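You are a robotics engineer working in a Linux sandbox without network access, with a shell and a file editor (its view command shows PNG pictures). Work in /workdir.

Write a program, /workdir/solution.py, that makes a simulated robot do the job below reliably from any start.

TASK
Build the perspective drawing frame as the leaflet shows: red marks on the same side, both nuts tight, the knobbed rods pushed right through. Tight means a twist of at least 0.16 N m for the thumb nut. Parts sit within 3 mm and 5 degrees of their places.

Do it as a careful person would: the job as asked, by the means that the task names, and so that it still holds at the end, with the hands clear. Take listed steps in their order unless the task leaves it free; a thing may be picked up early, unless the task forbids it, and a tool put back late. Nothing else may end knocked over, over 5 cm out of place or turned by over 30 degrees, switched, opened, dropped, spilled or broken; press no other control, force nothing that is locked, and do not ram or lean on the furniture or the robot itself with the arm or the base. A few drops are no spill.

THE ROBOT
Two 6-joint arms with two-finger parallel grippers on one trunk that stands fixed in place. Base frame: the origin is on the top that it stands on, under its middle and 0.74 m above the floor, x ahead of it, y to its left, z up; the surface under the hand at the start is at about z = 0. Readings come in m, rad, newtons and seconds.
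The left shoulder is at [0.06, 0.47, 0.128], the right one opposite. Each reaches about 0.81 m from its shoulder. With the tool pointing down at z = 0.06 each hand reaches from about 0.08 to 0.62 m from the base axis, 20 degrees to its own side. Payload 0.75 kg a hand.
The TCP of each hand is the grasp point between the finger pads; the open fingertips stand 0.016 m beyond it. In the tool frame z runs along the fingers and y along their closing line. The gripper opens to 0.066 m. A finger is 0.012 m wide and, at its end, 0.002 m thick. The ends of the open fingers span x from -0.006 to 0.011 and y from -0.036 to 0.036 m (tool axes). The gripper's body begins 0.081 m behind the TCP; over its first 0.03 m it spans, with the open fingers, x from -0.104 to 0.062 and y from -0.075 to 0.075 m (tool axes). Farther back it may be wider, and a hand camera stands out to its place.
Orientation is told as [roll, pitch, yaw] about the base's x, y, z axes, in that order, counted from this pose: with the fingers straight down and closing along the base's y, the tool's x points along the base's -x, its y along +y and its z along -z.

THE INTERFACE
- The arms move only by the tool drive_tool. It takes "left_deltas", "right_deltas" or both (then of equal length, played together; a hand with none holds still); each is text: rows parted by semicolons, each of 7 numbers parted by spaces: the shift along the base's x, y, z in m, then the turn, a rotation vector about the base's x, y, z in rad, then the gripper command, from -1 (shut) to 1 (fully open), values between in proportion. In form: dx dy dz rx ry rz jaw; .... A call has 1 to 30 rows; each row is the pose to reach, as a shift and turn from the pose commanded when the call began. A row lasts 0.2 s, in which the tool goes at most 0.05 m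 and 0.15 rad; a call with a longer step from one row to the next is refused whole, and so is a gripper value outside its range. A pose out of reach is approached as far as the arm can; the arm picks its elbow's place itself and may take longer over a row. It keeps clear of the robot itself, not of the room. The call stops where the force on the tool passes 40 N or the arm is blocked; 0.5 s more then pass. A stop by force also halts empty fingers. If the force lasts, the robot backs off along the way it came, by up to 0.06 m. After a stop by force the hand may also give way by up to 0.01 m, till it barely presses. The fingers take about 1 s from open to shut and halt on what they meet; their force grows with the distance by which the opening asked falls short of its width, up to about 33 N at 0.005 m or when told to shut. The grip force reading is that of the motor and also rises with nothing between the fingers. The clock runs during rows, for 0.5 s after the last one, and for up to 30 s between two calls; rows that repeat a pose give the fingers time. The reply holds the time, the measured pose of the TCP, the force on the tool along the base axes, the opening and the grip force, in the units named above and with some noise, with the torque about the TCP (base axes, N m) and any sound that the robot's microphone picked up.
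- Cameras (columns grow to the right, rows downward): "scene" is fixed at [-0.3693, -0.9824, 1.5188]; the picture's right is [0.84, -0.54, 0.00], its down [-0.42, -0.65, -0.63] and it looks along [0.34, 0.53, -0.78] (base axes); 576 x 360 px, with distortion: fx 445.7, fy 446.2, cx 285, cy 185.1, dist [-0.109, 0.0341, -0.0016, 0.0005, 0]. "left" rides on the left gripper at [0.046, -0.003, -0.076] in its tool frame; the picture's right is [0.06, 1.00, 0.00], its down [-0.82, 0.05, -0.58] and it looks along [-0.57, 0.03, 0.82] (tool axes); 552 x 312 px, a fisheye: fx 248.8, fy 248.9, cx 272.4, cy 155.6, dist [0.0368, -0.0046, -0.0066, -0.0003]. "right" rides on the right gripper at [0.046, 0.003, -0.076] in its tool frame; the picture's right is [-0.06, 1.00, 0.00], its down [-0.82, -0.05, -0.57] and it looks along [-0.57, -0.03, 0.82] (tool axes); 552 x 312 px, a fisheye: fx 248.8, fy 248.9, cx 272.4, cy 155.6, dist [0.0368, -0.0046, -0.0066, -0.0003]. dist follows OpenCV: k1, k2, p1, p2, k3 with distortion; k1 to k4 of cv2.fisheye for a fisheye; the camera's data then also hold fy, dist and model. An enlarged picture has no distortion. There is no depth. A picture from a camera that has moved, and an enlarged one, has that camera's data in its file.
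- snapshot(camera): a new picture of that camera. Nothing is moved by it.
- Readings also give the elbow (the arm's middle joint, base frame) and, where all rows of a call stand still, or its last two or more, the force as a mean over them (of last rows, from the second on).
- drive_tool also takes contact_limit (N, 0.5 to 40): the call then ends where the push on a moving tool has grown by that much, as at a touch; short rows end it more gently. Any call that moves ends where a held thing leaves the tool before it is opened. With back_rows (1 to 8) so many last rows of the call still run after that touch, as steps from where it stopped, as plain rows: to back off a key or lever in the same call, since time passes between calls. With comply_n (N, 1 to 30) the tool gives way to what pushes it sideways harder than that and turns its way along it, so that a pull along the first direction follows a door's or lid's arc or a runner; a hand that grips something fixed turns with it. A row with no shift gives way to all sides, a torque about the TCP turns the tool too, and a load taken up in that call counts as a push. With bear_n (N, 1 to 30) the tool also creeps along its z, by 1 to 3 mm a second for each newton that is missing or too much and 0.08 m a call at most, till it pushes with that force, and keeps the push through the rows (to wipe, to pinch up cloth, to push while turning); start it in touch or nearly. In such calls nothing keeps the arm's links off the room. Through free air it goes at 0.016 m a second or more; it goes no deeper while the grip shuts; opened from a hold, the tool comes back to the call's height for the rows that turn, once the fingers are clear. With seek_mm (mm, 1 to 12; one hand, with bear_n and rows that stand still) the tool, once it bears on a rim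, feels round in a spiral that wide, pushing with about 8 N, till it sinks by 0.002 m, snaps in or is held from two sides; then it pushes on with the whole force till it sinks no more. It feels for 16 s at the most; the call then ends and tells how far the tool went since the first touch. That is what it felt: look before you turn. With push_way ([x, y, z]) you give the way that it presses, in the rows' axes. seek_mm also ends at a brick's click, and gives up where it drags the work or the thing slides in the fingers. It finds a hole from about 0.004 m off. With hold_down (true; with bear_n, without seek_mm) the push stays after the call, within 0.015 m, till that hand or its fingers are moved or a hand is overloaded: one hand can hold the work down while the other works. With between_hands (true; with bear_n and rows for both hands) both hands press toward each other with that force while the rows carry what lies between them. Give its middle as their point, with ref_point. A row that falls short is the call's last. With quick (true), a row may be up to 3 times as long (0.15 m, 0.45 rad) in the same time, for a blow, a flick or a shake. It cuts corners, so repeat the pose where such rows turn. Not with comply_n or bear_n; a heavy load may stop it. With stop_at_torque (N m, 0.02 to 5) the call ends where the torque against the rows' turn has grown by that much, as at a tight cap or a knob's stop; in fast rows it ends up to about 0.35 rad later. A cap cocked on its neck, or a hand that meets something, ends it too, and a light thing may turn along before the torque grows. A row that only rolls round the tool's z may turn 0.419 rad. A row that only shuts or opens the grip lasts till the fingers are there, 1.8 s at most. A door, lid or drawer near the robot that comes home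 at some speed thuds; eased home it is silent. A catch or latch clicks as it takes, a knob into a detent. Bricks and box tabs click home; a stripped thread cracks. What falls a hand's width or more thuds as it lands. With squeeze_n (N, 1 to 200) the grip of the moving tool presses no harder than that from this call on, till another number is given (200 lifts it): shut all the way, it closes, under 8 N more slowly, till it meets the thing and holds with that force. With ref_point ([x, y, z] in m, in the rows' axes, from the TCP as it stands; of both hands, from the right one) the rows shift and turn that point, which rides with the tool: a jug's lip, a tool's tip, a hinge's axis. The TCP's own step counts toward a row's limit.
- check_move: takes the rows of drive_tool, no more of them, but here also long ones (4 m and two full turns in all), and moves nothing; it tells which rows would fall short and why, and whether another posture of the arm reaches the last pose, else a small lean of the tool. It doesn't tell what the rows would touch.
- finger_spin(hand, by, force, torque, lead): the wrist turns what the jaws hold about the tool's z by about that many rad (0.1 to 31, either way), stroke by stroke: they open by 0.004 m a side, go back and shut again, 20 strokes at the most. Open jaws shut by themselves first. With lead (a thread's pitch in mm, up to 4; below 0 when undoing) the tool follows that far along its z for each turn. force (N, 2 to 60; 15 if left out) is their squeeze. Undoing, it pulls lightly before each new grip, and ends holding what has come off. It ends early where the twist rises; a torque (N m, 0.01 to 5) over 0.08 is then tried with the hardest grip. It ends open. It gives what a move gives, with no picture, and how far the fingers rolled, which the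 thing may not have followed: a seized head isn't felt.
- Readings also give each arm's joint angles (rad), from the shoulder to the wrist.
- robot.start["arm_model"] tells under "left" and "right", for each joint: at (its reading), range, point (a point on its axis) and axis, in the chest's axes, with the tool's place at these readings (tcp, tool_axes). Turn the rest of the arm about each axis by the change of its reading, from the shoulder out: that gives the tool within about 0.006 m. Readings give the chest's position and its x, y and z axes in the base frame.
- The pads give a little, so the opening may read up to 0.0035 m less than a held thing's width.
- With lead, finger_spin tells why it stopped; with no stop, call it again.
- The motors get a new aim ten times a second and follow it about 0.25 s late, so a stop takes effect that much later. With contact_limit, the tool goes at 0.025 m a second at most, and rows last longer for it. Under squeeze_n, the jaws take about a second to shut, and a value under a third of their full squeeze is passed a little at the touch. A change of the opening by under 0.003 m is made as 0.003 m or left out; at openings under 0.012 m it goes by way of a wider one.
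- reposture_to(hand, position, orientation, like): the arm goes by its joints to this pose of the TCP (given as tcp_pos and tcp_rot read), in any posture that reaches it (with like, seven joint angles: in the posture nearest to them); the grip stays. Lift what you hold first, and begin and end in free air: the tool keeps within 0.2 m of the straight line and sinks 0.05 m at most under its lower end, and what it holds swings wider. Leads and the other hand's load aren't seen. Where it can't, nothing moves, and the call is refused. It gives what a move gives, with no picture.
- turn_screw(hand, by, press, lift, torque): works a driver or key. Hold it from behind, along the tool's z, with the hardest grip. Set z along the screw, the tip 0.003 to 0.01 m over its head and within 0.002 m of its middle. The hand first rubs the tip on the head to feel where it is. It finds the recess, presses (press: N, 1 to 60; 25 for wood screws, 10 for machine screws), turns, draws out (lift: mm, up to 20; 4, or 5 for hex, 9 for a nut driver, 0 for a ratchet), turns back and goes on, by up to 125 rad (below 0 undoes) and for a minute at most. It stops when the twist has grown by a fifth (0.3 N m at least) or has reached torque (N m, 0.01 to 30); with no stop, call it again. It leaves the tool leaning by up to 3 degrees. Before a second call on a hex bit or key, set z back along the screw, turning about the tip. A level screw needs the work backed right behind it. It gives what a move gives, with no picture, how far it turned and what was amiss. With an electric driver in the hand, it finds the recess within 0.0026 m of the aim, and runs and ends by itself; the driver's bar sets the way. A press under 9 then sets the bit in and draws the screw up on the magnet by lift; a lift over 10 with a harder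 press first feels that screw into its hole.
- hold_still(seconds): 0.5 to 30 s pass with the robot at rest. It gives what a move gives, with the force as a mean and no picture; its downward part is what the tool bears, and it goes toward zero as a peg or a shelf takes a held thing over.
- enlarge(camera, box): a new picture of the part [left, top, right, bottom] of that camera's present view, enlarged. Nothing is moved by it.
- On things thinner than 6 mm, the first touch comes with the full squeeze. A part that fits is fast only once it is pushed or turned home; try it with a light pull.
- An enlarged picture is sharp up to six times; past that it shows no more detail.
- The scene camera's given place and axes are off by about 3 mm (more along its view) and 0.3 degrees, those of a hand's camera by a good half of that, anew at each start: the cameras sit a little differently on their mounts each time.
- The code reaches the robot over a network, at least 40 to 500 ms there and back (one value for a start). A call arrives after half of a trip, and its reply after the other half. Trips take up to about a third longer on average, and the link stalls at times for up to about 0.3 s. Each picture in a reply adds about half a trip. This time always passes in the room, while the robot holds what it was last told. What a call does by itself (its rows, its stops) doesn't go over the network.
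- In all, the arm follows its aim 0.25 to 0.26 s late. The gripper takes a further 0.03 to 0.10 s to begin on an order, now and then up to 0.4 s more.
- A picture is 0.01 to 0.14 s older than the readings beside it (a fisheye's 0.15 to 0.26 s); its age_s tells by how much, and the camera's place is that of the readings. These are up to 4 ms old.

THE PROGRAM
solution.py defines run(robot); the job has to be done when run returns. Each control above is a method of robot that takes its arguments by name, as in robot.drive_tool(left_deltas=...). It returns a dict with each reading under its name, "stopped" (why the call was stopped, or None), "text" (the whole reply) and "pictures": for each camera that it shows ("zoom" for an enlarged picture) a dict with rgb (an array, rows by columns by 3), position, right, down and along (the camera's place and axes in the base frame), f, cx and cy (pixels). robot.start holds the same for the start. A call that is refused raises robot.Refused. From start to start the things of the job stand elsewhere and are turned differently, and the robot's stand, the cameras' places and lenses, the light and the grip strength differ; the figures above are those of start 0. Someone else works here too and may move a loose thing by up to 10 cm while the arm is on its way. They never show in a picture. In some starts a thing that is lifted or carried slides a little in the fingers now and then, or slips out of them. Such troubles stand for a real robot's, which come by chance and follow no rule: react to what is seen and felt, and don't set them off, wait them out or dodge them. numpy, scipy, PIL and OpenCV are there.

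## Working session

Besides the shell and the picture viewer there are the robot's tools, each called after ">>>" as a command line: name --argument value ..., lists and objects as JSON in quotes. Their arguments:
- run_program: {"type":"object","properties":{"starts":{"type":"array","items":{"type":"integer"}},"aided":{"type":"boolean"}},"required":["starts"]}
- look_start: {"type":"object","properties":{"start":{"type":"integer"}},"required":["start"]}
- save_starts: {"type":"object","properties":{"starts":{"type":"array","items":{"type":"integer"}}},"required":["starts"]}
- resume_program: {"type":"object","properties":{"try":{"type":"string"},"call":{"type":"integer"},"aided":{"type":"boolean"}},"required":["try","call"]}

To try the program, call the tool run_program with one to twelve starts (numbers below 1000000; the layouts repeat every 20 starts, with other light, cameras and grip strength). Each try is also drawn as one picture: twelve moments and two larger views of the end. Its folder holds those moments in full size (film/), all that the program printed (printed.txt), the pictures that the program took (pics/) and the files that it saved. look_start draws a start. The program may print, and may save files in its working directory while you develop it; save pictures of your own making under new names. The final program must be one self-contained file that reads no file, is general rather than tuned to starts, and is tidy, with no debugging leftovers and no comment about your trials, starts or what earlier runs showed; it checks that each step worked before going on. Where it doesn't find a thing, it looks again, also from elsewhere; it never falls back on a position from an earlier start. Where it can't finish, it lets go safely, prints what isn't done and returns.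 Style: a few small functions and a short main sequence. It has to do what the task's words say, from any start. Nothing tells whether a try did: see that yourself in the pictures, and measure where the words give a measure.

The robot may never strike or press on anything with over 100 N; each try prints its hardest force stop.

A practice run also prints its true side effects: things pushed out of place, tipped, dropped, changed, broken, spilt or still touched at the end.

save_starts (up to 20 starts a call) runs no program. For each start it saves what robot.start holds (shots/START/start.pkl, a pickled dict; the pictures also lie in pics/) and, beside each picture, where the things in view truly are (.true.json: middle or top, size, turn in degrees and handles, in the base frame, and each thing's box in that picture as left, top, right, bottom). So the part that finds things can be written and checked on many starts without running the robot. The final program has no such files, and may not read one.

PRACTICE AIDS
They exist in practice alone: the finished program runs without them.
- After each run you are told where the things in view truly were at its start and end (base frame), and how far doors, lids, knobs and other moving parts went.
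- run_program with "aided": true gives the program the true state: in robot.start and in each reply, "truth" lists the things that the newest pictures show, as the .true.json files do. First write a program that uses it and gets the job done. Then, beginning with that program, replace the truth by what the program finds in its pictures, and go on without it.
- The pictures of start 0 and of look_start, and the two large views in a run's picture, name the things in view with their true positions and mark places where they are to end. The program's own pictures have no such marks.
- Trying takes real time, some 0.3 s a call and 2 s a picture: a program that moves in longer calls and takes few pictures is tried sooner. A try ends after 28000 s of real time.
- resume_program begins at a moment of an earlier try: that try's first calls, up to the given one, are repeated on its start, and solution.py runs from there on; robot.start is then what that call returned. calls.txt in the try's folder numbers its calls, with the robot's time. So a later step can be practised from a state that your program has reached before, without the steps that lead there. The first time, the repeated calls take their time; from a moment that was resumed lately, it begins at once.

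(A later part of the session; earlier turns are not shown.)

```bash
cd /workdir; cat src/a_geom.py src/b_kin.py src/c_shape.py src/d_parts.py
```

```text
import collections
import functools
import itertools
import math

import cv2
import numpy as np
from scipy.linalg import block_diag
from scipy.spatial import ConvexHull
from scipy.spatial.transform import Rotation

MM = 0.001
DEG = math.pi / 180
X, Y, Z = np.eye(3)


# ---------------------------------------------------------------- geometry

def unit(v):
    v = np.asarray(v, float)
    return v / (np.linalg.norm(v, axis=-1, keepdims=True) + 1e-12)


def norm(v):
    return float(np.linalg.norm(v))


def rot(v):
    return cv2.Rodrigues(np.asarray(v, float))[0]


def rotvec(R):
    return Rotation.from_matrix(R).as_rotvec()


def pose(R=None, p=(0, 0, 0)):
    T = np.eye(4)
    if R is not None:
        T[:3, :3] = R
    T[:3, 3] = p
    return T


def shift(p):
    return pose(None, p)


def turn(v):
    return pose(rot(v))


def twist(d):
    return pose(rot(d[3:]), d[:3])


def inv(T):
    return pose(T[:3, :3].T, -T[:3, :3].T @ T[:3, 3])


def apply(T, P):
    return np.asarray(P, float) @ T[:3, :3].T + T[:3, 3]


def wrap(a):
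    return (a + math.pi) % (2 * math.pi) - math.pi


def yaw_of(T):
    return math.atan2(T[1, 0], T[0, 0])


def flat(x, y, yaw, z=0.0):
    return pose(rot(Z * yaw), (x, y, z))


def angle(a, b):
    return math.atan2(norm(np.cross(a, b)), float(np.dot(a, b)))


def swing(a, b):
    """The shortest turn that takes direction a to direction b."""
    return rot(unit(np.cross(a, b)) * angle(a, b))


def gap(A, B):
    """Shift and rotation vector, in base axes, that take pose A to pose B."""
    return np.r_[B[:3, 3] - A[:3, 3], rotvec(B[:3, :3] @ A[:3, :3].T)]


def moved(A, d):
    return pose(rot(d[3:]) @ A[:3, :3], A[:3, 3] + d[:3])


# ---------------------------------------------------------------- the arms' geometry

DOWN = np.diag([-1.0, 1.0, -1.0])
SIDE = {"left": -1, "right": 1}
UPPER_ARM, ELBOW_BEND, FOREARM, HAND_LENGTH = 0.30594, 0.19740, 0.300, 0.1997
JOINT_LOW = np.array([-1.2, -1.4, 0.4, -2.6, 0.1, -3.054])
JOINT_HIGH = np.array([2.2, 1.222, 2.9, 2.6, 2.199, 3.054])
LENS = np.array([0.046, 0.0, -0.076])


def shoulder(side):
    return np.array([0.06, -0.47 * SIDE[side], 0.128])


def arm_frames(side, q):
    """Tool pose, and a point and the axis of each joint, for six joint angles."""
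    s = SIDE[side]
    R1 = rot(Z * s * q[0])
    elbow = shoulder(side) + R1 @ rot(Y * (q[1] + ELBOW_BEND)) @ Z * UPPER_ARM
    R3 = R1 @ rot(Y * (q[1] + q[2]))
    wrist = elbow + R3[:, 2] * FOREARM
    R4 = R3 @ rot(Z * s * q[3])
    R6 = R4 @ rot(Y * q[4]) @ rot(Z * s * q[5])
    points = np.array([shoulder(side), shoulder(side), elbow, wrist, wrist, wrist])
    axes = np.array([Z * s, R1[:, 1], R1[:, 1], R3[:, 2] * s, R4[:, 1], R6[:, 2] * s])
    return pose(R6, wrist + R6[:, 2] * HAND_LENGTH), points, axes


def jacobian(side, q):
    T, points, axes = arm_frames(side, q)
    return np.vstack([np.cross(axes, T[:3, 3] - points).T, axes.T])


def joint_angles(side, T):
    """Joint angles (..., 6) for tool poses (..., 4, 4), with the wrist bent downward; NaN out of reach."""
    s = SIDE[side]
    w = T[..., :3, 3] - T[..., :3, 2] * HAND_LENGTH - shoulder(side)
    heading, far = np.arctan2(w[..., 1], w[..., 0]), np.linalg.norm(w, axis=-1)
    with np.errstate(invalid="ignore"):
        lift = np.arccos((UPPER_ARM ** 2 + far ** 2 - FOREARM ** 2) / (2 * UPPER_ARM * far))
        fold = np.arccos((far ** 2 - UPPER_ARM ** 2 - FOREARM ** 2) / (2 * UPPER_ARM * FOREARM))
    upper = np.arccos(w[..., 2] / far) - lift
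    ch, sh, cf, sf = np.cos(heading), np.sin(heading), np.cos(upper + fold), np.sin(upper + fold)
    back = np.stack([ch * cf, sh * cf, -sf, -sh, ch, 0 * ch, ch * sf, sh * sf, cf], -1)
    M = back.reshape(*ch.shape, 3, 3) @ T[..., :3, :3]
    roll, spin = np.arctan2(M[..., 1, 2], M[..., 0, 2]), np.arctan2(M[..., 2, 1], -M[..., 2, 0])
    pitch = np.arccos(np.clip(M[..., 2, 2], -1, 1))
    return np.stack([s * heading, upper - ELBOW_BEND, fold + ELBOW_BEND, s * roll, pitch, s * spin], -1)


def leeway(q):
    """How far each joint is from its limits, and the wrist from standing right over the shoulder."""
    out = UPPER_ARM * np.sin(q[..., 1:2] + ELBOW_BEND) + FOREARM * np.sin(q[..., 1:2] + q[..., 2:3])
    return np.nan_to_num(np.concatenate([np.minimum(q - JOINT_LOW, JOINT_HIGH - q), 5 * (out - 0.06)], -1), nan=-1)


def within_limits(q, margin):
    return leeway(q).min(-1) > margin


def read_pose(reply, side):
    return pose(Rotation.from_euler("xyz", reply[side + "_tcp_rot"]).as_matrix() @ DOWN, reply[side + "_tcp_pos"])


def read_joints(reply, side):
    """The six joint readings, refined by the reading of the tool's pose."""
    q = np.delete(np.array(reply[side + "_joint angles"], float), 2)
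    trust = np.array([4, 4, 4, 0.4, 0.4, 0.4])
    J = jacobian(side, q) * trust[:, None]
    return q + np.linalg.solve(J.T @ J + np.eye(6), J.T @ (trust * gap(arm_frames(side, q)[0], read_pose(reply, side))))


# ---------------------------------------------------------------- shapes

class Shape:
    """Edges and solids of a rigid part, built from measures in millimetres."""

    def __init__(self):
        self.lines, self.tubes, self.solids, self.corners, self.skin = [], [], [], [], np.zeros((0, 3))

    def solid(self, points):
        points = np.array(points, float) * MM
        hull = ConvexHull(points)
        self.corners.append(points)
        self.solids.append(np.unique(hull.equations.round(7), axis=0))
        ribs = points[np.unique(np.sort(hull.simplices[:, [0, 1, 1, 2, 2, 0]].reshape(-1, 2)), axis=0)]
        skin = np.vstack([points] + [np.linspace(a, b, int(norm(b - a) / 0.006) + 2) for a, b in ribs])
        self.skin = np.vstack([self.skin, skin[np.unique(np.round(skin / 0.004), axis=0, return_index=True)[1]]])
        return self

    def add(self, other, T):
        """Take in another shape that stands at this pose."""
        R = T[:3, :3]
        self.lines += [np.r_[apply(T, l[:6].reshape(2, 3)).ravel(), (l[6:].reshape(3, 3) @ R.T).ravel()] for l in other.lines]
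        self.tubes += [np.r_[apply(T, t[:6].reshape(2, 3)).ravel(), t[6:]] for t in other.tubes]
        self.corners += [apply(T, points) for points in other.corners]
        self.solids += [planes @ inv(T) for planes in other.solids]
        self.skin = np.vstack([self.skin, apply(T, other.skin)])
        return self

    def line(self, a, b, face, other=None, dark=(0, 0, 0)):
        """An edge between two faces; dark points to the side of a hole."""
        other = face if other is None else other
        self.lines.append(np.r_[np.multiply(a, MM), np.multiply(b, MM), face, other, dark])
        return self

    def block(self, lo, hi):
        return self.solid(list(itertools.product(*zip(lo, hi))))

    def box(self, lo, hi, skip=lambda mid: False):
        self.block(lo, hi)
        for k, (s, t) in itertools.product(range(3), itertools.product((0, 1), repeat=2)):
            i, j = (k + 1) % 3, (k + 2) % 3
            a, b = np.array(lo, float), np.array(hi, float)
            a[i] = b[i] = (lo, hi)[s][i]
            a[j] = b[j] = (lo, hi)[t][j]
            if not skip((a + b) / 2):
                self.line(a, b, np.eye(3)[i] * (2 * s - 1), np.eye(3)[j] * (2 * t - 1))
        return self

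    def outline(self, points, face, hole=False, walls=False):
        points = np.array(points, float)
        mid = points.mean(0)
        for a, b in zip(points, np.roll(points, -1, 0)):
            inward = unit(np.cross(face, b - a))
            inward *= np.sign(inward @ (mid - a))
            self.line(a, b, face, -inward if walls else None, inward * hole)
        return self

    def slot(self, x, y, z, wide, deep):
        corners = [(x + i * wide / 2, y + j * deep / 2, z) for i, j in ((-1, -1), (1, -1), (1, 1), (-1, 1))]
        return self.outline(corners, Z, hole=True)

    def ring(self, mid, face, radius, hole=False, walls=False):
        return self.outline(circle(mid, face, radius, 16, 1.013), face, hole, walls)

    def tube(self, a, b, ra, rb=None):
        rb = ra if rb is None else rb
        axis = unit(np.subtract(b, a))
        self.tubes.append(np.r_[a, b, ra, rb] * MM)
        return self.solid(np.vstack([circle(a, axis, ra, 10), circle(b, axis, rb, 10)]))

    def edges(self, eye):
        """The lines that face a camera at eye, with the outlines of round bodies."""
        found = list(self.lines)
        for tube in self.tubes:
            a, b, ra, rb = tube[:3], tube[3:6], tube[6], tube[7]
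            axis = unit(b - a)
            off = eye - a - axis * ((eye - a) @ axis)
            c = (ra + (rb - ra) * ((eye - a) @ axis) / norm(b - a)) / max(norm(off), 1e-6)
            if abs(c) < 0.8:
                for side in (-1, 1):
                    n = unit(off) * c + side * math.sqrt(1 - c * c) * unit(np.cross(axis, off))
                    look = unit(eye - a)
                    found.append(np.r_[a + n * ra, b + n * rb, look, look, 0, 0, 0])
        found = np.array(found).reshape(-1, 15)
        look = unit(eye - (found[:, :3] + found[:, 3:6]) / 2)
        facing = np.maximum((found[:, 6:9] * look).sum(1), (found[:, 9:12] * look).sum(1))
        return found[facing > 0.12]

    def hides(self, eye, points, margin):
        """Which of the points lie behind this shape, seen from eye."""
        hidden = np.zeros(len(points), bool)
        rays = points - eye
        for planes in self.solids:
            start = planes[:, :3] @ eye + planes[:, 3] - margin
            if start.max() < 0:
                continue
            rate = rays @ planes[:, :3].T
            rate[np.abs(rate) < 1e-12] = 1e-12
            t = -start / rate
            enter = np.where(rate < 0, t, 0).max(1)
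            leave = np.where(rate > 0, t, 1).min(1)
            hidden |= np.maximum(enter, 0) < np.minimum(leave, 1)
        return hidden

    def bounds(self):
        return np.array([[f(points, 0) for points in self.corners] for f in (np.min, np.max)])

    def distance(self, points, cap):
        """About how far the nearest of the points is from the solids, up to cap; below zero inside."""
        lo, hi = self.bounds[0] - cap, self.bounds[1] + cap
        points = points[((points > lo.min(0)) & (points < hi.max(0))).all(1)]
        if len(points):
            for k in np.flatnonzero(((lo < points.max(0)) & (hi > points.min(0))).all(1)):
                cap = min(cap, (self.solids[k][:, :3] @ points.T + self.solids[k][:, 3:]).max(0).min())
        return cap

    def apart(self, other, T, cap):
        """About how far this shape is from another that stands at this pose."""
        return other.distance(apply(inv(T), self.skin), self.distance(apply(T, other.skin), cap))


def circle(mid, axis, radius, count, grow=1.0):
    u = unit(np.cross(axis, X if abs(axis[0]) < 0.9 else Y))
    v = np.cross(axis, u)
    t = np.arange(count)[:, None] * 2 * math.pi / count
    return np.asarray(mid, float) + radius * grow * (np.cos(t) * u + np.sin(t) * v)


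class Body:
    """Something with a pose, in the world or riding on a parent."""

    jitter = np.zeros((6, 6))

    def __init__(self, name, shape=None, T=None, parent=None):
        self.name, self.shape, self.parent = name, shape, parent
        self.T = np.eye(4) if T is None else T

    @property
    def world(self):
        return self.T if self.parent is None else self.parent.world @ self.T

    def chain(self):
        return [self] + (self.parent.chain() if self.parent else [])

    def attach(self, parent):
        self.T = self.world if parent is None else inv(parent.world) @ self.world
        self.parent = parent

    def rates(self):
        return np.eye(6)

    def correct(self, change):
        self.T = self.T @ twist(change)


# ---------------------------------------------------------------- the parts (millimetres)

def board_shape():
    shape = Shape().box((-120, -100, 8), (120, 100, 25), lambda m: m[1] == 100 and m[2] > 20 or (m[2], m[1]) == (25, 0))
    shape.box((-120, 40, 25), (120, 100, 37), lambda m: m[2] == 25 and m[1] != 40)
    for s in (-1, 1):
        shape.line((120 * s, -100, 25), (120 * s, 40, 25), Z, X * s).slot(91 * s, 65, 37, 14, 18)
    for x in (-40, 0, 40):
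        shape.ring((x, 75, 37), Z, 4.2, hole=True)
    return shape.slot(0, -75, 25, 14.4, 10.4)


def stand_shape():
    return Shape().box((-100, -60, 0), (100, 60, 30), lambda m: m[2] == 0).slot(60, 35, 30, 14.4, 10.4)


def rest_shape():
    shape = Shape().box((-85, -45, 0), (85, 45, 5), lambda m: m[2] < 5)
    for s in (-1, 1):
        shape.box((75 * s - 5, -45, 5), (75 * s + 5, 45, 23.5), lambda m: m[2] == 5)
    return shape


def upright_shape():
    shape = Shape().box((-11, -13, 0), (11, 13, 120)).box((-6.6, -8.6, -24), (6.6, 8.6, 0), lambda m: m[2] == 0)
    for s, z in itertools.product((-1, 1), (40, 80)):
        shape.ring((11 * s, 0, z), X * s, 6)
    return shape.tube((0, 0, 120), (0, 0, 143), 3).ring((0, 0, 144.5), Z, 2.6)


def pointed_shape(length):
    shape = Shape().tube((0, 0, 5), (0, 0, length), 2.5).tube((0, 0, 0), (0, 0, 5), 1.1, 2.5)
    return shape.ring((0, 0, 0), -Z, 1.1, walls=True).ring((0, 0, 5), -Z, 2.5, walls=True)


def rod_shape():
    return pointed_shape(153).tube((0, 0, 153), (0, 0, 158), 2.5, 1.1).ring((0, 0, 158), Z, 1.1, walls=True)


def rail_shape():
    shape = Shape().box((-108, -17, 0), (108, 17, 16))
    for x, y, r in ((-91, -4, 3.3), (91, -4, 3.3), (-40, 6, 2.8), (0, 6, 2.8), (40, 6, 2.8)):
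        shape.ring((x, y, 16), Z, r, hole=True)
    return shape.outline([(-30, -17, 16), (30, -17, 16), (30, -9, 16), (-30, -9, 16)], Z)


def nut_shape():
    shape = Shape().tube((0, 0, 8.5), (0, 0, 16.5), 11.7).tube((0, 0, 0), (0, 0, 8.5), 7)
    shape.solid(np.vstack([circle((0, 0, 17), Z, 11, 12), [(0, 0, 10)]]))
    return shape.ring((0, 0, 17), Z, 11.25).ring((0, 0, 17), Z, 3.12, hole=True).ring((0, 0, 8.5), -Z, 11.7, walls=True)


def knobbed_shape():
    shape = pointed_shape(212).tube((0, 0, 212), (0, 0, 230), 7.5)
    return shape.ring((0, 0, 212), -Z, 7.5, walls=True).ring((0, 0, 230), Z, 7.5, walls=True)


def post_shape():
    shape = Shape().box((-11, -8, 0), (11, 8, 47)).box((-6.9, -4.9, -14), (6.9, 4.9, 0), lambda m: m[2] == 0)
    return shape.slot(0, 0, 47, 12.6, 5.8)


def peep_shape():
    shape = Shape().box((-6, -2.5, 0), (6, 2.5, 24), lambda m: m[2] == 24)
    shape.solid(np.vstack([circle((0, y, 40), Y, 18, 16) for y in (-2.5, 2.5)]))
    for s in (-1, 1):
        shape.ring((0, 2.5 * s, 40), Y * s, 18, walls=True)
    return shape


def leaflet_shape():
    corners = [(x, y, z) for x in (-210, 210) for y, z in ((-96, 0), (46, 265), (96, 0))]
    return Shape().solid(corners).outline([corners[k] for k in (0, 1, 4, 3)], unit((0, -265, 142)), hole=-1)


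def robot_shape():
    shape = Shape().tube((0, 0, 0), (0, 0, 80), 53).tube((0, 0, 80), (0, 0, 135), 36).tube((0, 0, 135), (0, 0, 600), 22)
    for side in SIDE:
        foot = shoulder(side) / MM * (1, 1, 0)
        shape.tube(foot, foot + Z * 25, 125).tube(foot, foot + Z * 160, 75)
    return shape


@functools.cache
def hand_shape(opening_mm):
    """The gripper's body, camera and fingers, with the fingertips' outlines as the camera sees them."""
    shape = Shape().block((-34, -75, -114), (36, 75, -81)).block((-104, -28, -155), (0, 28, -90))
    shape.block((25, -24, -105), (64, 24, -62)).block((-42, -42, -225), (42, 42, -110))
    rings = ((16.1, -1.1, 8.9, -0.1, 1.5), (-25, -16, 16.8, 4, 20.3), (-81, -30, 26, 9, 42))
    for s in (-1, 1):
        tip, mid, root = ([(x, s * (opening_mm / 2 + y), z) for x in (x0, x1) for y in (y0, y1)] for z, x0, x1, y0, y1 in rings)
        shape.solid(tip + mid).solid(mid + root)
        shape.line(tip[2], tip[0], -Z, dark=Y * s).line(tip[0], mid[0], -Z, dark=Y * s).line(tip[3], mid[3], -Z, dark=-X)
    return shape


Hold = collections.namedtuple("Hold", "pose width cost")
Kind = collections.namedtuple("Kind", "shape twins rests holds")


def at(x, y, z):
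    return shift(np.array([x, y, z]) * MM)


def spins(count):
    return [turn(Z * k * 2 * math.pi / count) for k in range(count)]


def lying(height, spin=0):
    return at(0, 0, height) @ turn(Y * 90 * DEG) @ turn(Z * spin * DEG)


def holds(places, widths, tilts, pad=np.eye(4)):
    """Ways to grip a part from above at a point of the pads. The widths go evenly round it; a tilt brings the camera nearer to its foot."""
    return [Hold(at(*place) @ spin @ turn(-Y * tilt * DEG) @ pose(DOWN) @ inv(pad), width * MM, cost + tilt_cost)
            for place, cost in places.items() for spin, width in zip(spins(len(widths)), widths) if width
            for tilt, tilt_cost in tilts.items()]


TILTS = {0: 0, 8: 0.1, 16: 0.5, 24: 1.5, 32: 3, -8: 1, 45: 5, 60: 7, -60: 8}
KINDS = {
    "board": Kind(board_shape(), spins(1), [np.eye(4)], []),
    "leaflet": Kind(leaflet_shape(), spins(1), [np.eye(4)], []),
    "stand": Kind(stand_shape(), spins(1), [np.eye(4)], []),
    "rest": Kind(rest_shape(), spins(1), [np.eye(4)], []),
    "upright": Kind(upright_shape(), spins(2), [lying(11), lying(13, 90)],
                    holds({(0, 0, 97): 0, (0, 0, 70): 0.5}, [26, 22] * 2, TILTS)),
    "rod": Kind(rod_shape(), spins(16), [lying(2.5)], holds({(0, 0, 135): 0, (0, 0, 110): 0.5}, [5] * 16, TILTS)),
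    "rail": Kind(rail_shape(), spins(1), [np.eye(4)],
                 holds({(x, 0, 21): abs(x) / 20 for x in range(-60, 61, 20)}, [34, 0] * 2, {0: 0, 12: 0.5, -12: 0.5, 24: 1.5, -24: 1.5})),
    "nut": Kind(nut_shape(), spins(16), [np.eye(4)], holds({(0, 0, 22): 0}, [24] * 16, {0: 0, 15: 1, 30: 2})),
    "knobbed rod": Kind(knobbed_shape(), spins(4), [lying(5)],
                        holds({(0, 0, 222.5): 0}, [15] * 4, {-38: 0.5, -45: 0, -53: 0.3, -60: 1}, at(3.5, 0, 10))
                        + holds({(0, 0, 150): 0, (0, 0, 180): 0}, [5] * 4, {-70: 0, -80: 0.5, -90: 1}, at(3, 0, 8))),
    "post": Kind(post_shape(), spins(2), [at(0, 0, 14), lying(11), lying(8, 90)],
                 holds({(0, 0, 33): 0}, [16, 22] * 2, TILTS, at(2, 0, 7))),
    "peep sight": Kind(peep_shape(), spins(2), [lying(2.5, 90)], holds({(0, 0, 50): 0}, [5, 0] * 2, {**TILTS, 0: 1.5, 8: 1})
                       + holds({(0, 0, 46): 4}, [0, 36] * 2, TILTS)),
}
STOCK = {
    "stand": [("upright", at(x, 35, 30)) for x in (-70, -5)] + [("rod", at(x, -35, 6)) for x in (-75, -30, 15)]
    + [("peep sight", at(65, -35, 14))],
    "rest": [("knobbed rod", at(-112, y, 0) @ lying(20.5)) for y in (-25, 25)],
}
```

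```bash
cd /workdir; cat src/e_vision.py
```

```text
# ---------------------------------------------------------------- pictures

TABLE = ((-0.05, -0.62), (0.78, 0.62))


def camera_pose(picture):
    u, _, vt = np.linalg.svd(np.column_stack([picture[k] for k in ("right", "down", "along")]))
    return pose(u @ vt, picture["position"])


class View:
    """An enlarged picture (free of distortion), and the state of the hand whose camera took it."""

    def __init__(self, picture, camera):
        self.camera, self.joints, self.jaws = camera, camera.parent.q, camera.parent.shape
        self.f, self.mid = picture["f"], np.array([picture["cx"], picture["cy"]])
        self.rgb = np.asarray(picture["rgb"], np.float32)
        self.size = np.array(self.rgb.shape[1::-1])
        self.tone = tones(cv2.GaussianBlur(self.rgb, (0, 0), 0.8))
        self.maps = {}

    def recall(self):
        """Set the model of the hand as it stood when the picture was taken."""
        self.camera.parent.read(self.joints)
        self.camera.parent.shape = self.jaws

    @property
    def eye(self):
        return self.camera.world[:3, 3]

    def project(self, points):
        q = apply(inv(self.camera.world), points)
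        return q[..., :2] / np.maximum(q[..., 2:], 1e-4) * self.f + self.mid

    def inside(self, pixels, margin=2):
        return ((pixels > margin) & (pixels < self.size - 1 - margin)).all(-1)

    def edge_maps(self, blur):
        """For eight slants, at half size: how near an edge of that slant is, within blur pixels."""
        if not self.maps:
            tone = cv2.GaussianBlur(self.tone, (0, 0), 0.8)
            gx, gy = (cv2.Sobel(tone, cv2.CV_32F, 1 - k, k, scale=0.25) for k in (0, 1))
            xx, xy, yy = (gx * gx).sum(-1), (gx * gy).sum(-1), (gy * gy).sum(-1)
            size, slant = np.hypot(xx - yy, 2 * xy) ** 0.5, np.arctan2(2 * xy, xx - yy)
            size = np.maximum(size - cv2.blur(size, (9, 9)) - 0.012, 0)
            self.maps[0] = [(size / (size + 0.03) * np.clip(3 * np.cos(slant - k * math.pi / 4) - 1.8, 0, 1))
                            .astype(np.float32) for k in range(8)]
        if blur not in self.maps:
            disc = cv2.getStructuringElement(cv2.MORPH_ELLIPSE, (blur // 2 * 2 + 1,) * 2)
            self.maps[blur] = np.array([cv2.GaussianBlur(cv2.dilate(m, disc), (0, 0), 0.4 * blur)[::2, ::2]
                                        for m in self.maps[0]])
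        return self.maps[blur]


def tones(rgb):
    """Brightness and two colour axes, on a scale where shade matters little."""
    r, g, b = np.moveaxis(np.log(rgb + 14), -1, 0)
    return np.stack([(r + g + b) / 3, 2.0 * (r - g), 1.2 * (g - b)], -1).astype(np.float32)


def sample(image, pixels):
    shape = pixels.shape[:-1]
    maps = pixels.reshape(shape[0], -1, 2).astype(np.float32)
    return cv2.remap(image, maps, None, cv2.INTER_LINEAR, borderMode=cv2.BORDER_REPLICATE).reshape(*shape, -1)


def along_lines(lines, count):
    """Points spread along lines, each with its tangent and dark side; and the line of each."""
    index = np.repeat(np.arange(len(lines)), count)
    part = (np.arange(len(index)) - np.repeat(np.cumsum(count) - count, count) + 0.5) / count[index]
    a, b = lines[index, :3], lines[index, 3:6]
    return np.column_stack([a + (b - a) * part[:, None], unit(b - a), lines[index, 12:]]), index


def edge_points(view, body, others, spacing=5.0):
    """Points on the body's visible edges: place, tangent and dark side in its own axes, and weight."""
    T = body.world
    eye = apply(inv(T), view.eye)
    lines = body.shape.edges(eye)
    span = np.linalg.norm(view.project(apply(T, lines[:, :3])) - view.project(apply(T, lines[:, 3:6])), axis=1)
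    count = np.clip(np.round(span / spacing), 1, 60).astype(int)
    table, index = along_lines(lines, count)
    table = np.column_stack([table, np.minimum(span / count / spacing, 1)[index]])
    table = table[view.inside(view.project(apply(T, table[:, :3])))]
    table = table[~body.shape.hides(eye, table[:, :3], -0.15 * MM)]
    for other in others:
        if other is not body and len(table):
            back = inv(other.world)
            near = table[:, :3] + unit(eye - table[:, :3]) * 2 * MM
            table = table[~other.shape.hides(apply(back, view.eye), apply(back @ T, near), 0.3 * MM)]
    return table


def image_edges(view, body, table):
    """World points, pixels, picture normals and signs toward the dark side of edge points."""
    T = body.world
    points = apply(T, table[:, :3])
    pixels = view.project(points)
    along = unit(view.project(apply(T, table[:, :3] + 1e-4 * table[:, 3:6])) - pixels)
    normal = along[:, ::-1] * (1, -1)
    dark = np.sign(((view.project(apply(T, table[:, :3] + 1e-4 * table[:, 6:9])) - pixels) * normal).sum(1))
    return points, pixels, normal, dark * table[:, 6:9].any(1)


def edge_strength(view, pixels, normal, dark, reach):
    """How much the picture changes across each edge point, for shifts along its normal."""
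    steps = np.arange(-reach - 2, reach + 3)
    line = pixels[:, None] + normal[:, None] * steps[None, :, None]
    along = (normal[:, ::-1] * (-1, 1))[:, None]
    tone = sum(sample(view.tone, line + along * k) for k in (-1.5, 0, 1.5)) / 3
    change = tone[:, 2:] - tone[:, :-2]
    light = np.exp(tone[..., 0])
    light = (light[:, 2:] - light[:, :-2]) / cv2.blur(light, (7, 1))[:, 1:-1]
    strength = np.sqrt(light ** 2 + (change[..., 1:] ** 2).sum(-1))
    return np.where(light * dark[:, None] > 0, 0, strength)


def nearest_edges(strength, spread):
    """Offset and weight of the likeliest edge on each line of strengths."""
    left, mid, right = strength[:, :-2], strength[:, 1:-1], strength[:, 2:]
    reach = mid.shape[1] // 2
    exact = np.arange(-reach, reach + 1) + np.clip(0.5 * (right - left) / np.maximum(2 * mid - left - right, 1e-6), -0.5, 0.5)
    worth = np.where((mid >= left) & (mid > right) & (mid > 0.04), mid / (mid + 0.1), 0)
    best = np.argmax(worth * np.exp(-0.5 * (exact / spread) ** 2), 1)
    rows = np.arange(len(mid))
    return exact[rows, best], worth[rows, best]


def pixel_rates(view, body, points, free):
    """How the pixels of the body's points move as each free body shifts and turns in its own axes."""
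    C = view.camera.world
    q = apply(inv(C), points)
    pull = (C[:3, :2].T[None] - (q[:, :2] / q[:, 2:])[:, :, None] * C[:3, 2]) * (view.f / q[:, 2])[:, None, None]
    blocks = []
    for other in free:
        T = other.world
        sign = (other in body.chain()) - (other in view.camera.chain())
        blocks += [sign * pull @ T[:3, :3], sign * np.cross((points - T[:3, 3])[:, None], pull) @ T[:3, :3]]
    return np.concatenate(blocks, -1)


def slants(normal):
    return np.round(np.arctan2(normal[..., 1], normal[..., 0]) / math.pi * 8).astype(int) % 8


def best_apart(draws, scores, scale, count):
    """The best of the draws, no two of them within one step of the scale."""
    order, best = draws[np.argsort(-scores)[:20 * count]], []
    while len(order) and len(best) < count:
        best.append(order[0])
        order = order[np.linalg.norm((order - order[0]) / scale, axis=1) > 1]
    return np.array(best)


# ---------------------------------------------------------------- searching a picture for a shape

def top_edges(shape, rest, count=48):
    """Points, tangents and weights, evenly along the edges that a resting shape shows from above."""
    eye = apply(inv(rest), Z * 5)
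    lines = shape.edges(eye)
    length = np.linalg.norm(lines[:, 3:6] - lines[:, :3], axis=1) * np.where(lines[:, 12:].any(1), 2, 1)
    table, _ = along_lines(lines, np.round(length / length.sum() * 600).astype(int))
    table = table[~shape.hides(eye, table[:, :3], -0.15 * MM)]
    table = table[np.linspace(0, len(table) - 1, count).astype(int)]
    return apply(rest, table[:, :3]), table[:, 3:6] @ rest[:3, :3].T


def open_maps(view, blur, others):
    """Edge maps that are neutral where known things cover the picture, and beyond its rim."""
    maps = view.edge_maps(blur).copy()
    cover = np.ones(maps.shape[1:], np.uint8)
    cover[1:-1, 1:-1] = 0
    for other in others:
        for corners in other.shape.corners:
            points = apply(other.world, corners)
            if apply(inv(view.camera.world), points)[:, 2].min() > 0.004:
                cv2.fillConvexPoly(cover, cv2.convexHull(np.round(view.project(points) / 2).astype(np.int32)), 1)
    maps[:, cover > 0] = 0.12
    return maps, cover


def edge_scores(view, maps, points, tangents, spots):
    """The mean of the edge maps along the edge points, for each spot (x, y, yaw)."""
    back, scores = inv(view.camera.world), []
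    for part in np.array_split(spots, len(spots) // 2000 + 1):
        c, s, none = np.cos(part[:, 2]), np.sin(part[:, 2]), np.zeros(len(part))
        R = (back[:3, :3] @ np.array([[c, -s, none], [s, c, none], [none, none, none + 1]]).transpose(2, 0, 1)).astype(np.float32)
        q = R @ points.T.astype(np.float32) + apply(back, part * (1, 1, 0))[:, :, None].astype(np.float32)
        t, xy = R @ tangents.T.astype(np.float32), q[:, :2] / np.maximum(q[:, 2:], 0.01)
        along = t[:, :2] - xy * t[:, 2:]
        u, v = (np.clip((xy[:, k] * view.f + view.mid[k]) / 2, 0, maps.shape[2 - k] - 1).astype(np.int32) for k in (0, 1))
        slant = np.round(np.arctan2(-along[:, 0], along[:, 1]) * (8 / math.pi)).astype(np.int32) & 7
        scores.append(maps[slant, v, u].mean(1))
    return np.concatenate(scores)


def sightings(view, shape, rest, others, yaws, count=3):
    """The likeliest poses, with scores, at which the shape rests in the picture."""
    points, tangents = top_edges(shape, rest)
    radius = np.linalg.norm(points[:, :2], axis=1).max()
    pixel = (view.eye[2] - points[:, 2].mean()) / view.f
    blurs = (20, 14, 8) if radius > 60 * pixel else (8, 5, 3)
    scale, rng = np.array([1, 1, 1 / radius]) * pixel, np.random.default_rng(0)
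    step = 0.8 * blurs[0] * scale
    grid = np.mgrid[TABLE[0][0]:TABLE[1][0]:step[0], TABLE[0][1]:TABLE[1][1]:step[1]].reshape(2, -1).T
    grid = grid[view.inside(view.project(np.c_[grid, np.full(len(grid), points[:, 2].mean())]), -0.3 * radius / pixel)]
    spots = np.array([np.c_[grid, np.full(len(grid), yaw)] for yaw in np.arange(*yaws, step[2])]).reshape(-1, 3)
    if not len(spots):
        return []
    for blur in blurs + blurs[-1:]:
        maps, _ = open_maps(view, blur, others)
        best = best_apart(spots, edge_scores(view, maps, points, tangents, spots), 1.2 * blur * scale, 60)
        spots = np.repeat(best, 30, 0)
        spots += rng.normal(size=spots.shape) * 0.35 * blur * scale * (np.arange(len(spots)) % 30 > 0)[:, None]
    best = best_apart(best, edge_scores(view, maps, points, tangents, best), np.array([0.4 * radius, 0.4 * radius, 0.8]), count)
    return [(score, flat(*spot) @ rest) for score, spot in zip(edge_scores(view, maps, points, tangents, best), best)]


# ---------------------------------------------------------------- fitting a shape to a picture

def spread(shift_mm, turn_deg):
    """A pose covariance from the spreads along and about a body's own axes."""
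    return np.diag(np.maximum(np.r_[np.broadcast_to(shift_mm, 3) * MM, np.broadcast_to(turn_deg, 3) * DEG], 1e-5) ** 2)


class Fit:
    """Moves the free bodies, within their joint covariance, till the body's edges meet the picture's."""

    def __init__(self, view, body, free, cov, others):
        self.view, self.body, self.free, self.others = view, body, free, others
        self.first = [b.T for b in free]
        self.cov, self.prior = cov, np.linalg.inv(cov)
        self.seen, self.share = 0.0, 0.0

    def place(self, poses):
        for body, T in zip(self.free, poses):
            body.T = T

    def nudge(self, change):
        self.place([b.T @ twist(d) for b, d in zip(self.free, change.reshape(-1, 6))])

    def gone(self):
        return np.concatenate([gap(np.eye(4), inv(T) @ b.T) for T, b in zip(self.first, self.free)])

    def refine(self, reaches):
        for step, reach in enumerate(reaches):
            if step % 2 == 0:
                table = edge_points(self.view, self.body, self.others)
            if not len(table):
                self.seen, self.share = 0.0, 0.0
                break
            points, pixels, normal, dark = image_edges(self.view, self.body, table)
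            offset, worth = nearest_edges(edge_strength(self.view, pixels, normal, dark, reach), 0.6 * reach)
            weight = table[:, 9] * np.where(dark != 0, 2.0, 1.0)
            self.seen = weight.sum()
            close = np.clip(0.3 * MM * self.view.f / np.linalg.norm(points - self.view.eye, axis=1), 1.3, 2.4)
            self.share = weight[(worth > 0) & (np.abs(offset) < close)].sum() / max(self.seen, 12)
            J = (pixel_rates(self.view, self.body, points, self.free) * normal[:, :, None]).sum(1)
            gone, change = self.gone(), np.zeros(len(self.prior))
            for scale in (0.6 * reach, 0.35 * reach, 0.25 * reach):
                w = worth * weight / (1 + ((offset - J @ change) / max(scale, 0.6)) ** 2) ** 2 / max(0.5 * reach, 1.5) ** 2
                self.cov = np.linalg.inv(J.T @ (J * w[:, None]) + self.prior)
                change = self.cov @ (J.T @ (w * offset) - self.prior @ gone)
            self.nudge(change)
        return self

    def guesses(self, count):
        """Changes of the free poses, drawn from their covariance, under which many edges meet edges."""
        table = edge_points(self.view, self.body, self.others, 9.0)
        if len(table) < 4:
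            return []
        points, pixels, normal, dark = image_edges(self.view, self.body, table)
        slant, weight = slants(normal), table[:, 9] * np.where(dark != 0, 3.0, 1.0)
        root = np.linalg.cholesky(np.linalg.inv(self.prior))
        effect = pixel_rates(self.view, self.body, points, self.free).reshape(-1, len(root)) @ root
        _, gain, ways = np.linalg.svd(effect / math.sqrt(len(table)), full_matrices=False)
        if gain[0] < 2.0:
            return []
        gain, ways, rng = gain[:6] + 1e-9, ways[:6], np.random.default_rng(0)
        draws = rng.normal(size=(3000, 6)) * 1.3 * np.clip(gain / 4, 0, 1)
        for blur in [b for b in (14, 8, 5) if b < gain[0]] + [3, 2]:
            maps = self.view.edge_maps(blur)
            at = pixels + (draws @ ways @ effect.T).reshape(len(draws), -1, 2)
            at = np.clip(at / 2, 0, np.array(maps.shape[:0:-1]) - 1).astype(int)
            scores = maps[slant, at[..., 1], at[..., 0]] @ weight / weight.sum() - 0.004 * (draws ** 2).sum(1)
            best = best_apart(draws, scores, max(0.8 * blur, 3) / gain, 30)
            draws = np.repeat(best, 50, 0)
            jitter = rng.normal(size=draws.shape) * np.minimum(0.45 * blur / gain, 0.6) * np.clip(gain / 2, 0, 1)
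            draws = draws + jitter * (np.arange(len(draws)) % 50 > 0)[:, None]
        return list(best[:count] @ ways @ root.T)

    def search(self, count=3):
        """Refine from the present poses and from a few good guesses, and keep the best."""
        results = []
        for change in [np.zeros(len(self.prior))] + self.guesses(count):
            self.place(self.first)
            self.nudge(change)
            gone = self.refine((7, 5, 3, 2)).gone()
            results.append((self.share - 0.002 * gone @ self.prior @ gone, [b.T for b in self.free]))
        self.place(max(results, key=lambda r: r[0])[1])
        return self.refine((3, 2, 2))


def swing_to_tip(view, rod, pivot):
    """Swing a rod that points away from the camera about a pivot, till its tip is where its colour ends in the picture."""
    along = np.linspace(0.06, -0.06, 400)
    line = apply(rod.world, along[:, None] * Z)
    colour = sample(view.tone, view.project(line)[:, None])[:, 0] * (0.3, 1, 1)
    unlike = np.linalg.norm(colour - np.median(colour[:80], axis=0), axis=1)
    level = np.median(unlike[-120:]) / 2
    if level > 0.06 and view.inside(view.project(line[[0, -1]])).all():
        ray = unit(line[np.argmax(np.cumsum(np.sign(level - unlike)))] - view.eye)
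        axis, rim = rod.world[:3, 2], apply(rod.world, 5 * MM * Z)
        rim = rim + 2.5 * MM * unit(np.cross(axis, np.cross(view.eye - rim, axis)))
        R = swing(rim - pivot, view.eye + ray * ((rim - view.eye) @ ray) - pivot)
        rod.T = inv(rod.parent.world) @ pose(R, pivot - R @ pivot) @ rod.world


class Belief:
    """The joint covariance of all that pictures can correct: the bodies' poses and the arms' errors."""

    def __init__(self):
        self.cov, self.slots = np.zeros((0, 0)), {}

    def reset(self, body, cov):
        if body not in self.slots:
            self.slots[body] = slice(len(self.cov), len(self.cov) + len(cov))
            self.cov = block_diag(self.cov, cov)
        slot = self.slots[body]
        self.cov[slot], self.cov[:, slot] = 0, 0
        self.cov[slot, slot] = cov

    def loosen(self, body, cov):
        self.cov[self.slots[body], self.slots[body]] += cov

    def rates(self, free):
        rates = np.zeros((6 * len(free), len(self.cov)))
        for k, body in enumerate(free):
            rates[6 * k:6 * k + 6, self.slots[body]] = body.rates()
        return rates

    def fit(self, view, body, others, least):
        """Fit the body to the picture, and take the result in if at least this share of its edges is found."""
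        free = [b for b in dict.fromkeys(view.camera.chain() + body.chain()) if b in self.slots]
        rates = self.rates(free)
        prior = rates @ self.cov @ rates.T + block_diag(*[b.jitter for b in free])
        fit = Fit(view, body, free, prior, others).search()
        gone, fit.result = fit.gone(), inv(view.camera.world) @ body.world
        fit.place(fit.first)
        if fit.share >= least:
            gain = self.cov @ rates.T @ fit.prior
            self.cov = self.cov - gain @ (prior - fit.cov) @ gain.T
            self.cov = (self.cov + self.cov.T) / 2
            for thing, slot in self.slots.items():
                thing.correct(gain[slot] @ gone)
        return fit
```

```bash
cd /workdir; cat src/f_arm.py src/g_room.py
```

```text
# ---------------------------------------------------------------- one arm

OPEN = 0.066
RUN_UP = 0.014
DROOP = np.array([0, 42, 30, 100, 100, 0]) * 1e-3
STIFFNESS = np.array([82.0, 205.0, 236.0, 54.0, 68.0, 23.0])


class Trouble(Exception):
    """A step did not work out."""


def levers(side, q):
    """The lever that the hand's weight has about each joint."""
    T, points, axes = arm_frames(side, q)
    return (np.cross(apply(T, -0.1 * Z) - points, -Z) * axes).sum(1)


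def dead_band(side, q):
    """How far friction makes each joint trail its command."""
    return np.array([5, max(30 * abs(levers(side, q)[1]) - 2.5, 4), 7, 1.5, 1.5, 4]) * 1e-3


class Hand(Body):
    """The true pose of a hand, from its joint readings and from what these are off by."""

    jitter = spread(0.15, 0.03)

    def __init__(self, side):
        super().__init__(side + " hand")
        self.side, self.error, self.q = side, np.zeros(10), np.zeros(6)

    def error_basis(self, q):
        """Joint errors for each unknown: six offsets, and sag in step with the hand's weight."""
        load = levers(self.side, q) / (1, 0.4, 0.3, 0.1, 0.1, 1)
        return np.hstack([np.eye(6), np.diag(load)[:, 1:5]])

    def read(self, q):
        self.q, self.true_q = q, q + self.error_basis(q) @ self.error
        self.T = arm_frames(self.side, self.true_q)[0]

    def reading_for(self, true_q):
        return true_q - self.error_basis(true_q) @ self.error

    def rates(self):
        R = self.T[:3, :3]
        return block_diag(R.T, R.T) @ jacobian(self.side, self.true_q) @ self.error_basis(self.q)

    def correct(self, change):
        self.error = self.error + change
        self.read(self.q)


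class Arm:
    """Drives one arm, allowing for the friction and softness of its joints."""

    def __init__(self, robot, side, belief):
        self.robot, self.side, self.belief = robot, side, belief
        self.hand, self.sag, self.sag_doubt = Hand(side), np.zeros(6), 1.0
        mount = inv(read_pose(robot.start, side)) @ camera_pose(robot.start["pictures"][side])
        self.camera = Body("camera", T=mount, parent=self.hand)
        belief.reset(self.hand, np.diag(np.array([1.5, 1.5, 1.5, 2, 2, 2, 0.8, 0.8, 0.8, 0.8]) * DEG) ** 2)
        belief.reset(self.camera, spread(2, 0.2))
        self.jaw, self.held = OPEN, None
        self.hand.read(read_joints(robot.start, side))
        self.update(robot.start)
        self.resume()
        self.aim[:3, :3] = DOWN if self.aim[:3, :3].ravel() @ DOWN.ravel() > 2.99 else self.aim[:3, :3]

    def update(self, reply):
        self.reply, self.opening = reply, reply[self.side + "_opening"]
        self.force = np.array(reply[self.side + "_force"], float)
        q = read_joints(reply, self.side)
        travel = norm(q - self.hand.q)
        self.belief.loosen(self.hand, np.diag([1] * 6 + [0] * 4) * (0.12 * DEG) ** 2 * (travel + 0.01))
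        self.sag_doubt += 10 * travel
        self.hand.read(q)
        self.hand.shape = hand_shape(round(self.opening / MM * 2) / 2)

    @property
    def holding(self):
        return self.held is not None and self.opening > 0.0015

    def joints_for(self, T):
        q = joint_angles(self.side, T)
        if not within_limits(q, 0.02):
            raise Trouble(f"a pose is out of the {self.side} arm's reach")
        return q

    def play(self, rows, **options):
        text = "; ".join(" ".join(f"{v:.5f}" for v in (*row, self.jaw / OPEN * 2 - 1)) for row in rows)
        self.update(self.robot.drive_tool(**{self.side + "_deltas": text}, **options))
        self.aim = moved(self.aim, rows[-1])
        if self.reply["stopped"]:
            self.resume()
        return self.reply["stopped"]

    def send(self, poses, **options):
        """Play commanded poses, in as many calls as they need. Returns why it stopped, if it did."""
        rows, last = [], self.aim
        for T in poses:
            d = gap(last, T)
            count = int(max(norm(d[:3]) / 0.045, norm(d[3:]) / 0.14)) + 1
            rows += [moved(last, d * (k + 1) / count) for k in range(count)]
            last = T
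        for first in range(0, len(rows), 30):
            if self.play([gap(self.aim, T) for T in rows[first:first + 30]], **options):
                break
        return self.reply["stopped"]

    def roll(self, by, step=0.4, **options):
        """Turn the hand about its own z. Returns why it stopped, if it did."""
        angles = np.r_[np.linspace(0, by, int(abs(by) / step) + 2)[1:], by]
        return self.play([np.r_[0, 0, 0, self.aim[:3, 2] * a] for a in angles], **options)

    @property
    def rolled(self):
        return SIDE[self.side] * self.hand.q[5]

    @property
    def twist(self):
        """The torque with which the hand turns about its z, the wrist's friction included."""
        return -float(self.hand.T[:3, 2] @ self.reply[self.side + "_torque"])

    def droop(self, q):
        return DROOP * levers(self.side, q) + self.sag

    def resume(self):
        """Take up the commanded pose anew, after the robot has chosen it by itself."""
        self.aim = arm_frames(self.side, self.hand.q - self.droop(self.hand.q))[0]

    def follow(self, joints, push=None):
        """Go through true joint angles, leading each joint by its dead band and by its share of a push.
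        Without a push, the hand is taken to be free, and what it misses its goal by is allowed for from then on."""
        last, run, poses = self.hand.q.copy(), np.zeros(6), []
        band = dead_band(self.side, last)
        rest = 0.5 * np.clip(joint_angles(self.side, self.aim) + self.droop(last) - last, -band, band)
        for q, wrench in zip(map(self.hand.reading_for, joints), np.broadcast_to(0.0 if push is None else push, (len(joints), 6))):
            step = (q - last) * (np.abs(q - last) > 1e-3)
            run, last = np.where(step * run < 0, step, run + step), last + step
            lead = np.where(run, np.sign(run) * dead_band(self.side, q), rest) + jacobian(self.side, q).T @ wrench / STIFFNESS
            poses.append(arm_frames(self.side, q + lead - self.droop(q))[0])
        stopped = self.send(poses + poses[-1:])
        if push is None and not stopped:
            gain = self.sag_doubt / (self.sag_doubt + 1)
            self.sag = self.sag + gain * (np.abs(run) > 0.7 * RUN_UP) * np.clip(self.hand.q - q, -0.02, 0.02)
            self.sag_doubt = gain + 0.2
        return stopped

    def line(self, start, end, step):
        """Joint angles along a straight way that ends gently."""
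        d = gap(start, end)
        count = int(max(norm(d[:3]) / step, norm(d[3:]) / (4 * step))) + 1
        return [self.joints_for(moved(start, d * k / count)) for k in (*range(1, count), count - 0.3, count)]

    def go(self, joints, push=None):
        """A move that has to go through."""
        stopped = self.follow(joints, push)
        if stopped:
            raise Trouble(f"the {self.side} arm was stopped: {stopped}")

    def glide(self, T, step=0.008, push=None):
        self.go(self.line(self.hand.T, T, step), push)

    def run_up(self, T, back):
        """Joint angles that lead to a pose from a shift farther back, such that no joint has to start from rest at the end."""
        goal = self.joints_for(T)
        run = goal - self.joints_for(shift(back) @ T)
        run = np.where(run > -1e-3, np.maximum(run, RUN_UP), np.minimum(run, -RUN_UP))
        return self.line(self.hand.T, shift(back) @ T, 0.01) + [goal - run * share for share in (1, 1, 0.65, 0.3, 0.1, 0)]

    def settle(self, T, back, tip=(0, 0, 0)):
        """Come to a pose from farther back, and again till the tip (in the hand's axes) is close to its line."""
        for _ in range(3):
            self.go(self.run_up(T, back))
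            if norm(np.cross(apply(T, tip) - apply(self.hand.T, tip), unit(back))) < 1.6 * MM:
                break

    def thrust(self, T, back, end, step, push=np.zeros(6)):
        """Come to a pose from farther back, and go on to the end pose without a halt."""
        self.go(self.run_up(T, back) + self.line(T, end, step), push)

    def rise(self, height):
        """Go up to this height, drawing in toward the shoulder as far as the reach asks."""
        up = shift(Z * max(height - self.hand.T[2, 3], 0)) @ self.hand.T
        inward = (shoulder(self.side) - up[:3, 3]) * (1, 1, 0)
        poses = [shift(inward * share) @ up for share in np.arange(0, 0.5, 0.05)]
        self.glide(next((T for T in poses if within_limits(joint_angles(self.side, T), 0.1)), self.hand.T), 0.02)

    def relax(self):
        """Stop pressing on whatever the hand touches."""
        self.follow([self.hand.true_q], np.zeros(6))

    def grip(self, width, **options):
        self.jaw = float(np.clip(width, 0, OPEN))
        self.send([self.aim], **options)

    def picture(self, point, half_angle):
        """An enlarged picture from the hand's camera toward a point."""
        ray = unit(apply(inv(self.camera.world), point))
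        lens = self.robot.start["pictures"][self.side]
        height, width = lens["rgb"].shape[:2]
        u, v = unit(ray[:2]) * angle(ray, Z) * lens["f"] + (lens["cx"], lens["cy"])
        half = half_angle * lens["f"]
        u, v = np.clip(u, half, width - half), np.clip(v, 4, height - 4)
        tall = min(half, v, height - v)
        box = [int(round(k)) for k in (u - half, v - tall, u + half, v + tall)]
        return View(self.robot.enlarge(camera=self.side, box=box)["pictures"]["zoom"], self.camera)


# ---------------------------------------------------------------- keeping clear

ROOMY = 0.022
SWEEP = np.array([0.5, 0.5, 0.45, 0.25, 0.3, 0.15])
WANDER = np.array([0.25, 0.3, 0.35, 0.2, 0.3, 0.4])


def merged(bodies, frame=np.eye(4)):
    shape = Shape()
    for body in bodies:
        shape.add(body.shape, frame @ body.world)
    return shape


def sweep(a, b):
    """About how far the hand goes between two sets of joint angles."""
    return norm((b - a) * SWEEP)


def path_length(path):
    return sum(map(sweep, path, path[1:]))


class Room:
    """What an arm has to keep clear of."""

    def __init__(self, side, bodies):
        self.side, self.shape = side, merged(bodies)

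    def clearance(self, tool, q):
        T, joints, _ = arm_frames(self.side, q)
        forearm = self.shape.distance(np.linspace(joints[2], joints[3], 8), ROOMY + 0.04) - 0.04
        return self.shape.apart(tool, T, min(forearm, (tool.skin @ T[2, :3]).min() + T[2, 3]))

    def waypoints(self, start, goal, rng):
        """Joint angles worth passing: above and behind both ends, then ever farther from the straight way."""
        for height, end in itertools.product((0.03, 0.06, 0.1, 0.15), (start, goal)):
            T = arm_frames(self.side, end)[0]
            yield from joint_angles(self.side, np.array([shift(Z * height) @ T, T @ shift(-Z * height)]))
        for count in range(1000):
            yield start + (goal - start) * rng.uniform(-0.1, 1.1) + rng.normal(size=6) * WANDER * rng.uniform(0.2, 1 + count / 400)

    def route(self, tool, start, goal, ramp):
        """Joint angles to pass on the way. The hand keeps farther off things, by ramp, the farther it is from both ends."""
        ends = [(q, self.clearance(tool, q) - 0.002) for q in (start, goal)]

        def free(q):
            return self.clearance(tool, q) >= min([ROOMY - 0.002] + [c + ramp * max(sweep(q, end) - 0.02, 0) for end, c in ends])

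        def open_leg(a, b):
            return all(free(q) for q in rng.permutation(np.linspace(a, b, int(sweep(a, b) / 0.008) + 3)[1:-1]))

        def link(paths, q):
            nearest = sorted((path + [q] for path in paths), key=path_length)
            return next((path for path in nearest[:3] + nearest[3::len(nearest) // 4 + 1] if open_leg(*path[-2:])), None)

        rng, trees, found = np.random.default_rng(0), ([[start]], [[goal]]), []
        if open_leg(start, goal):
            return [start, goal]
        for q in self.waypoints(start, goal, rng):
            if within_limits(q, 0.08) and free(q):
                links = [link(paths, q) for paths in trees]
                for paths, path in zip(trees, links):
                    paths += [path] if path else []
                found += [links[0] + links[1][-2::-1]] if all(links) else []
            if len(found) >= 6:
                break
        return min(found, key=lambda path: path_length(path) + 0.05 * len(path), default=None)
```

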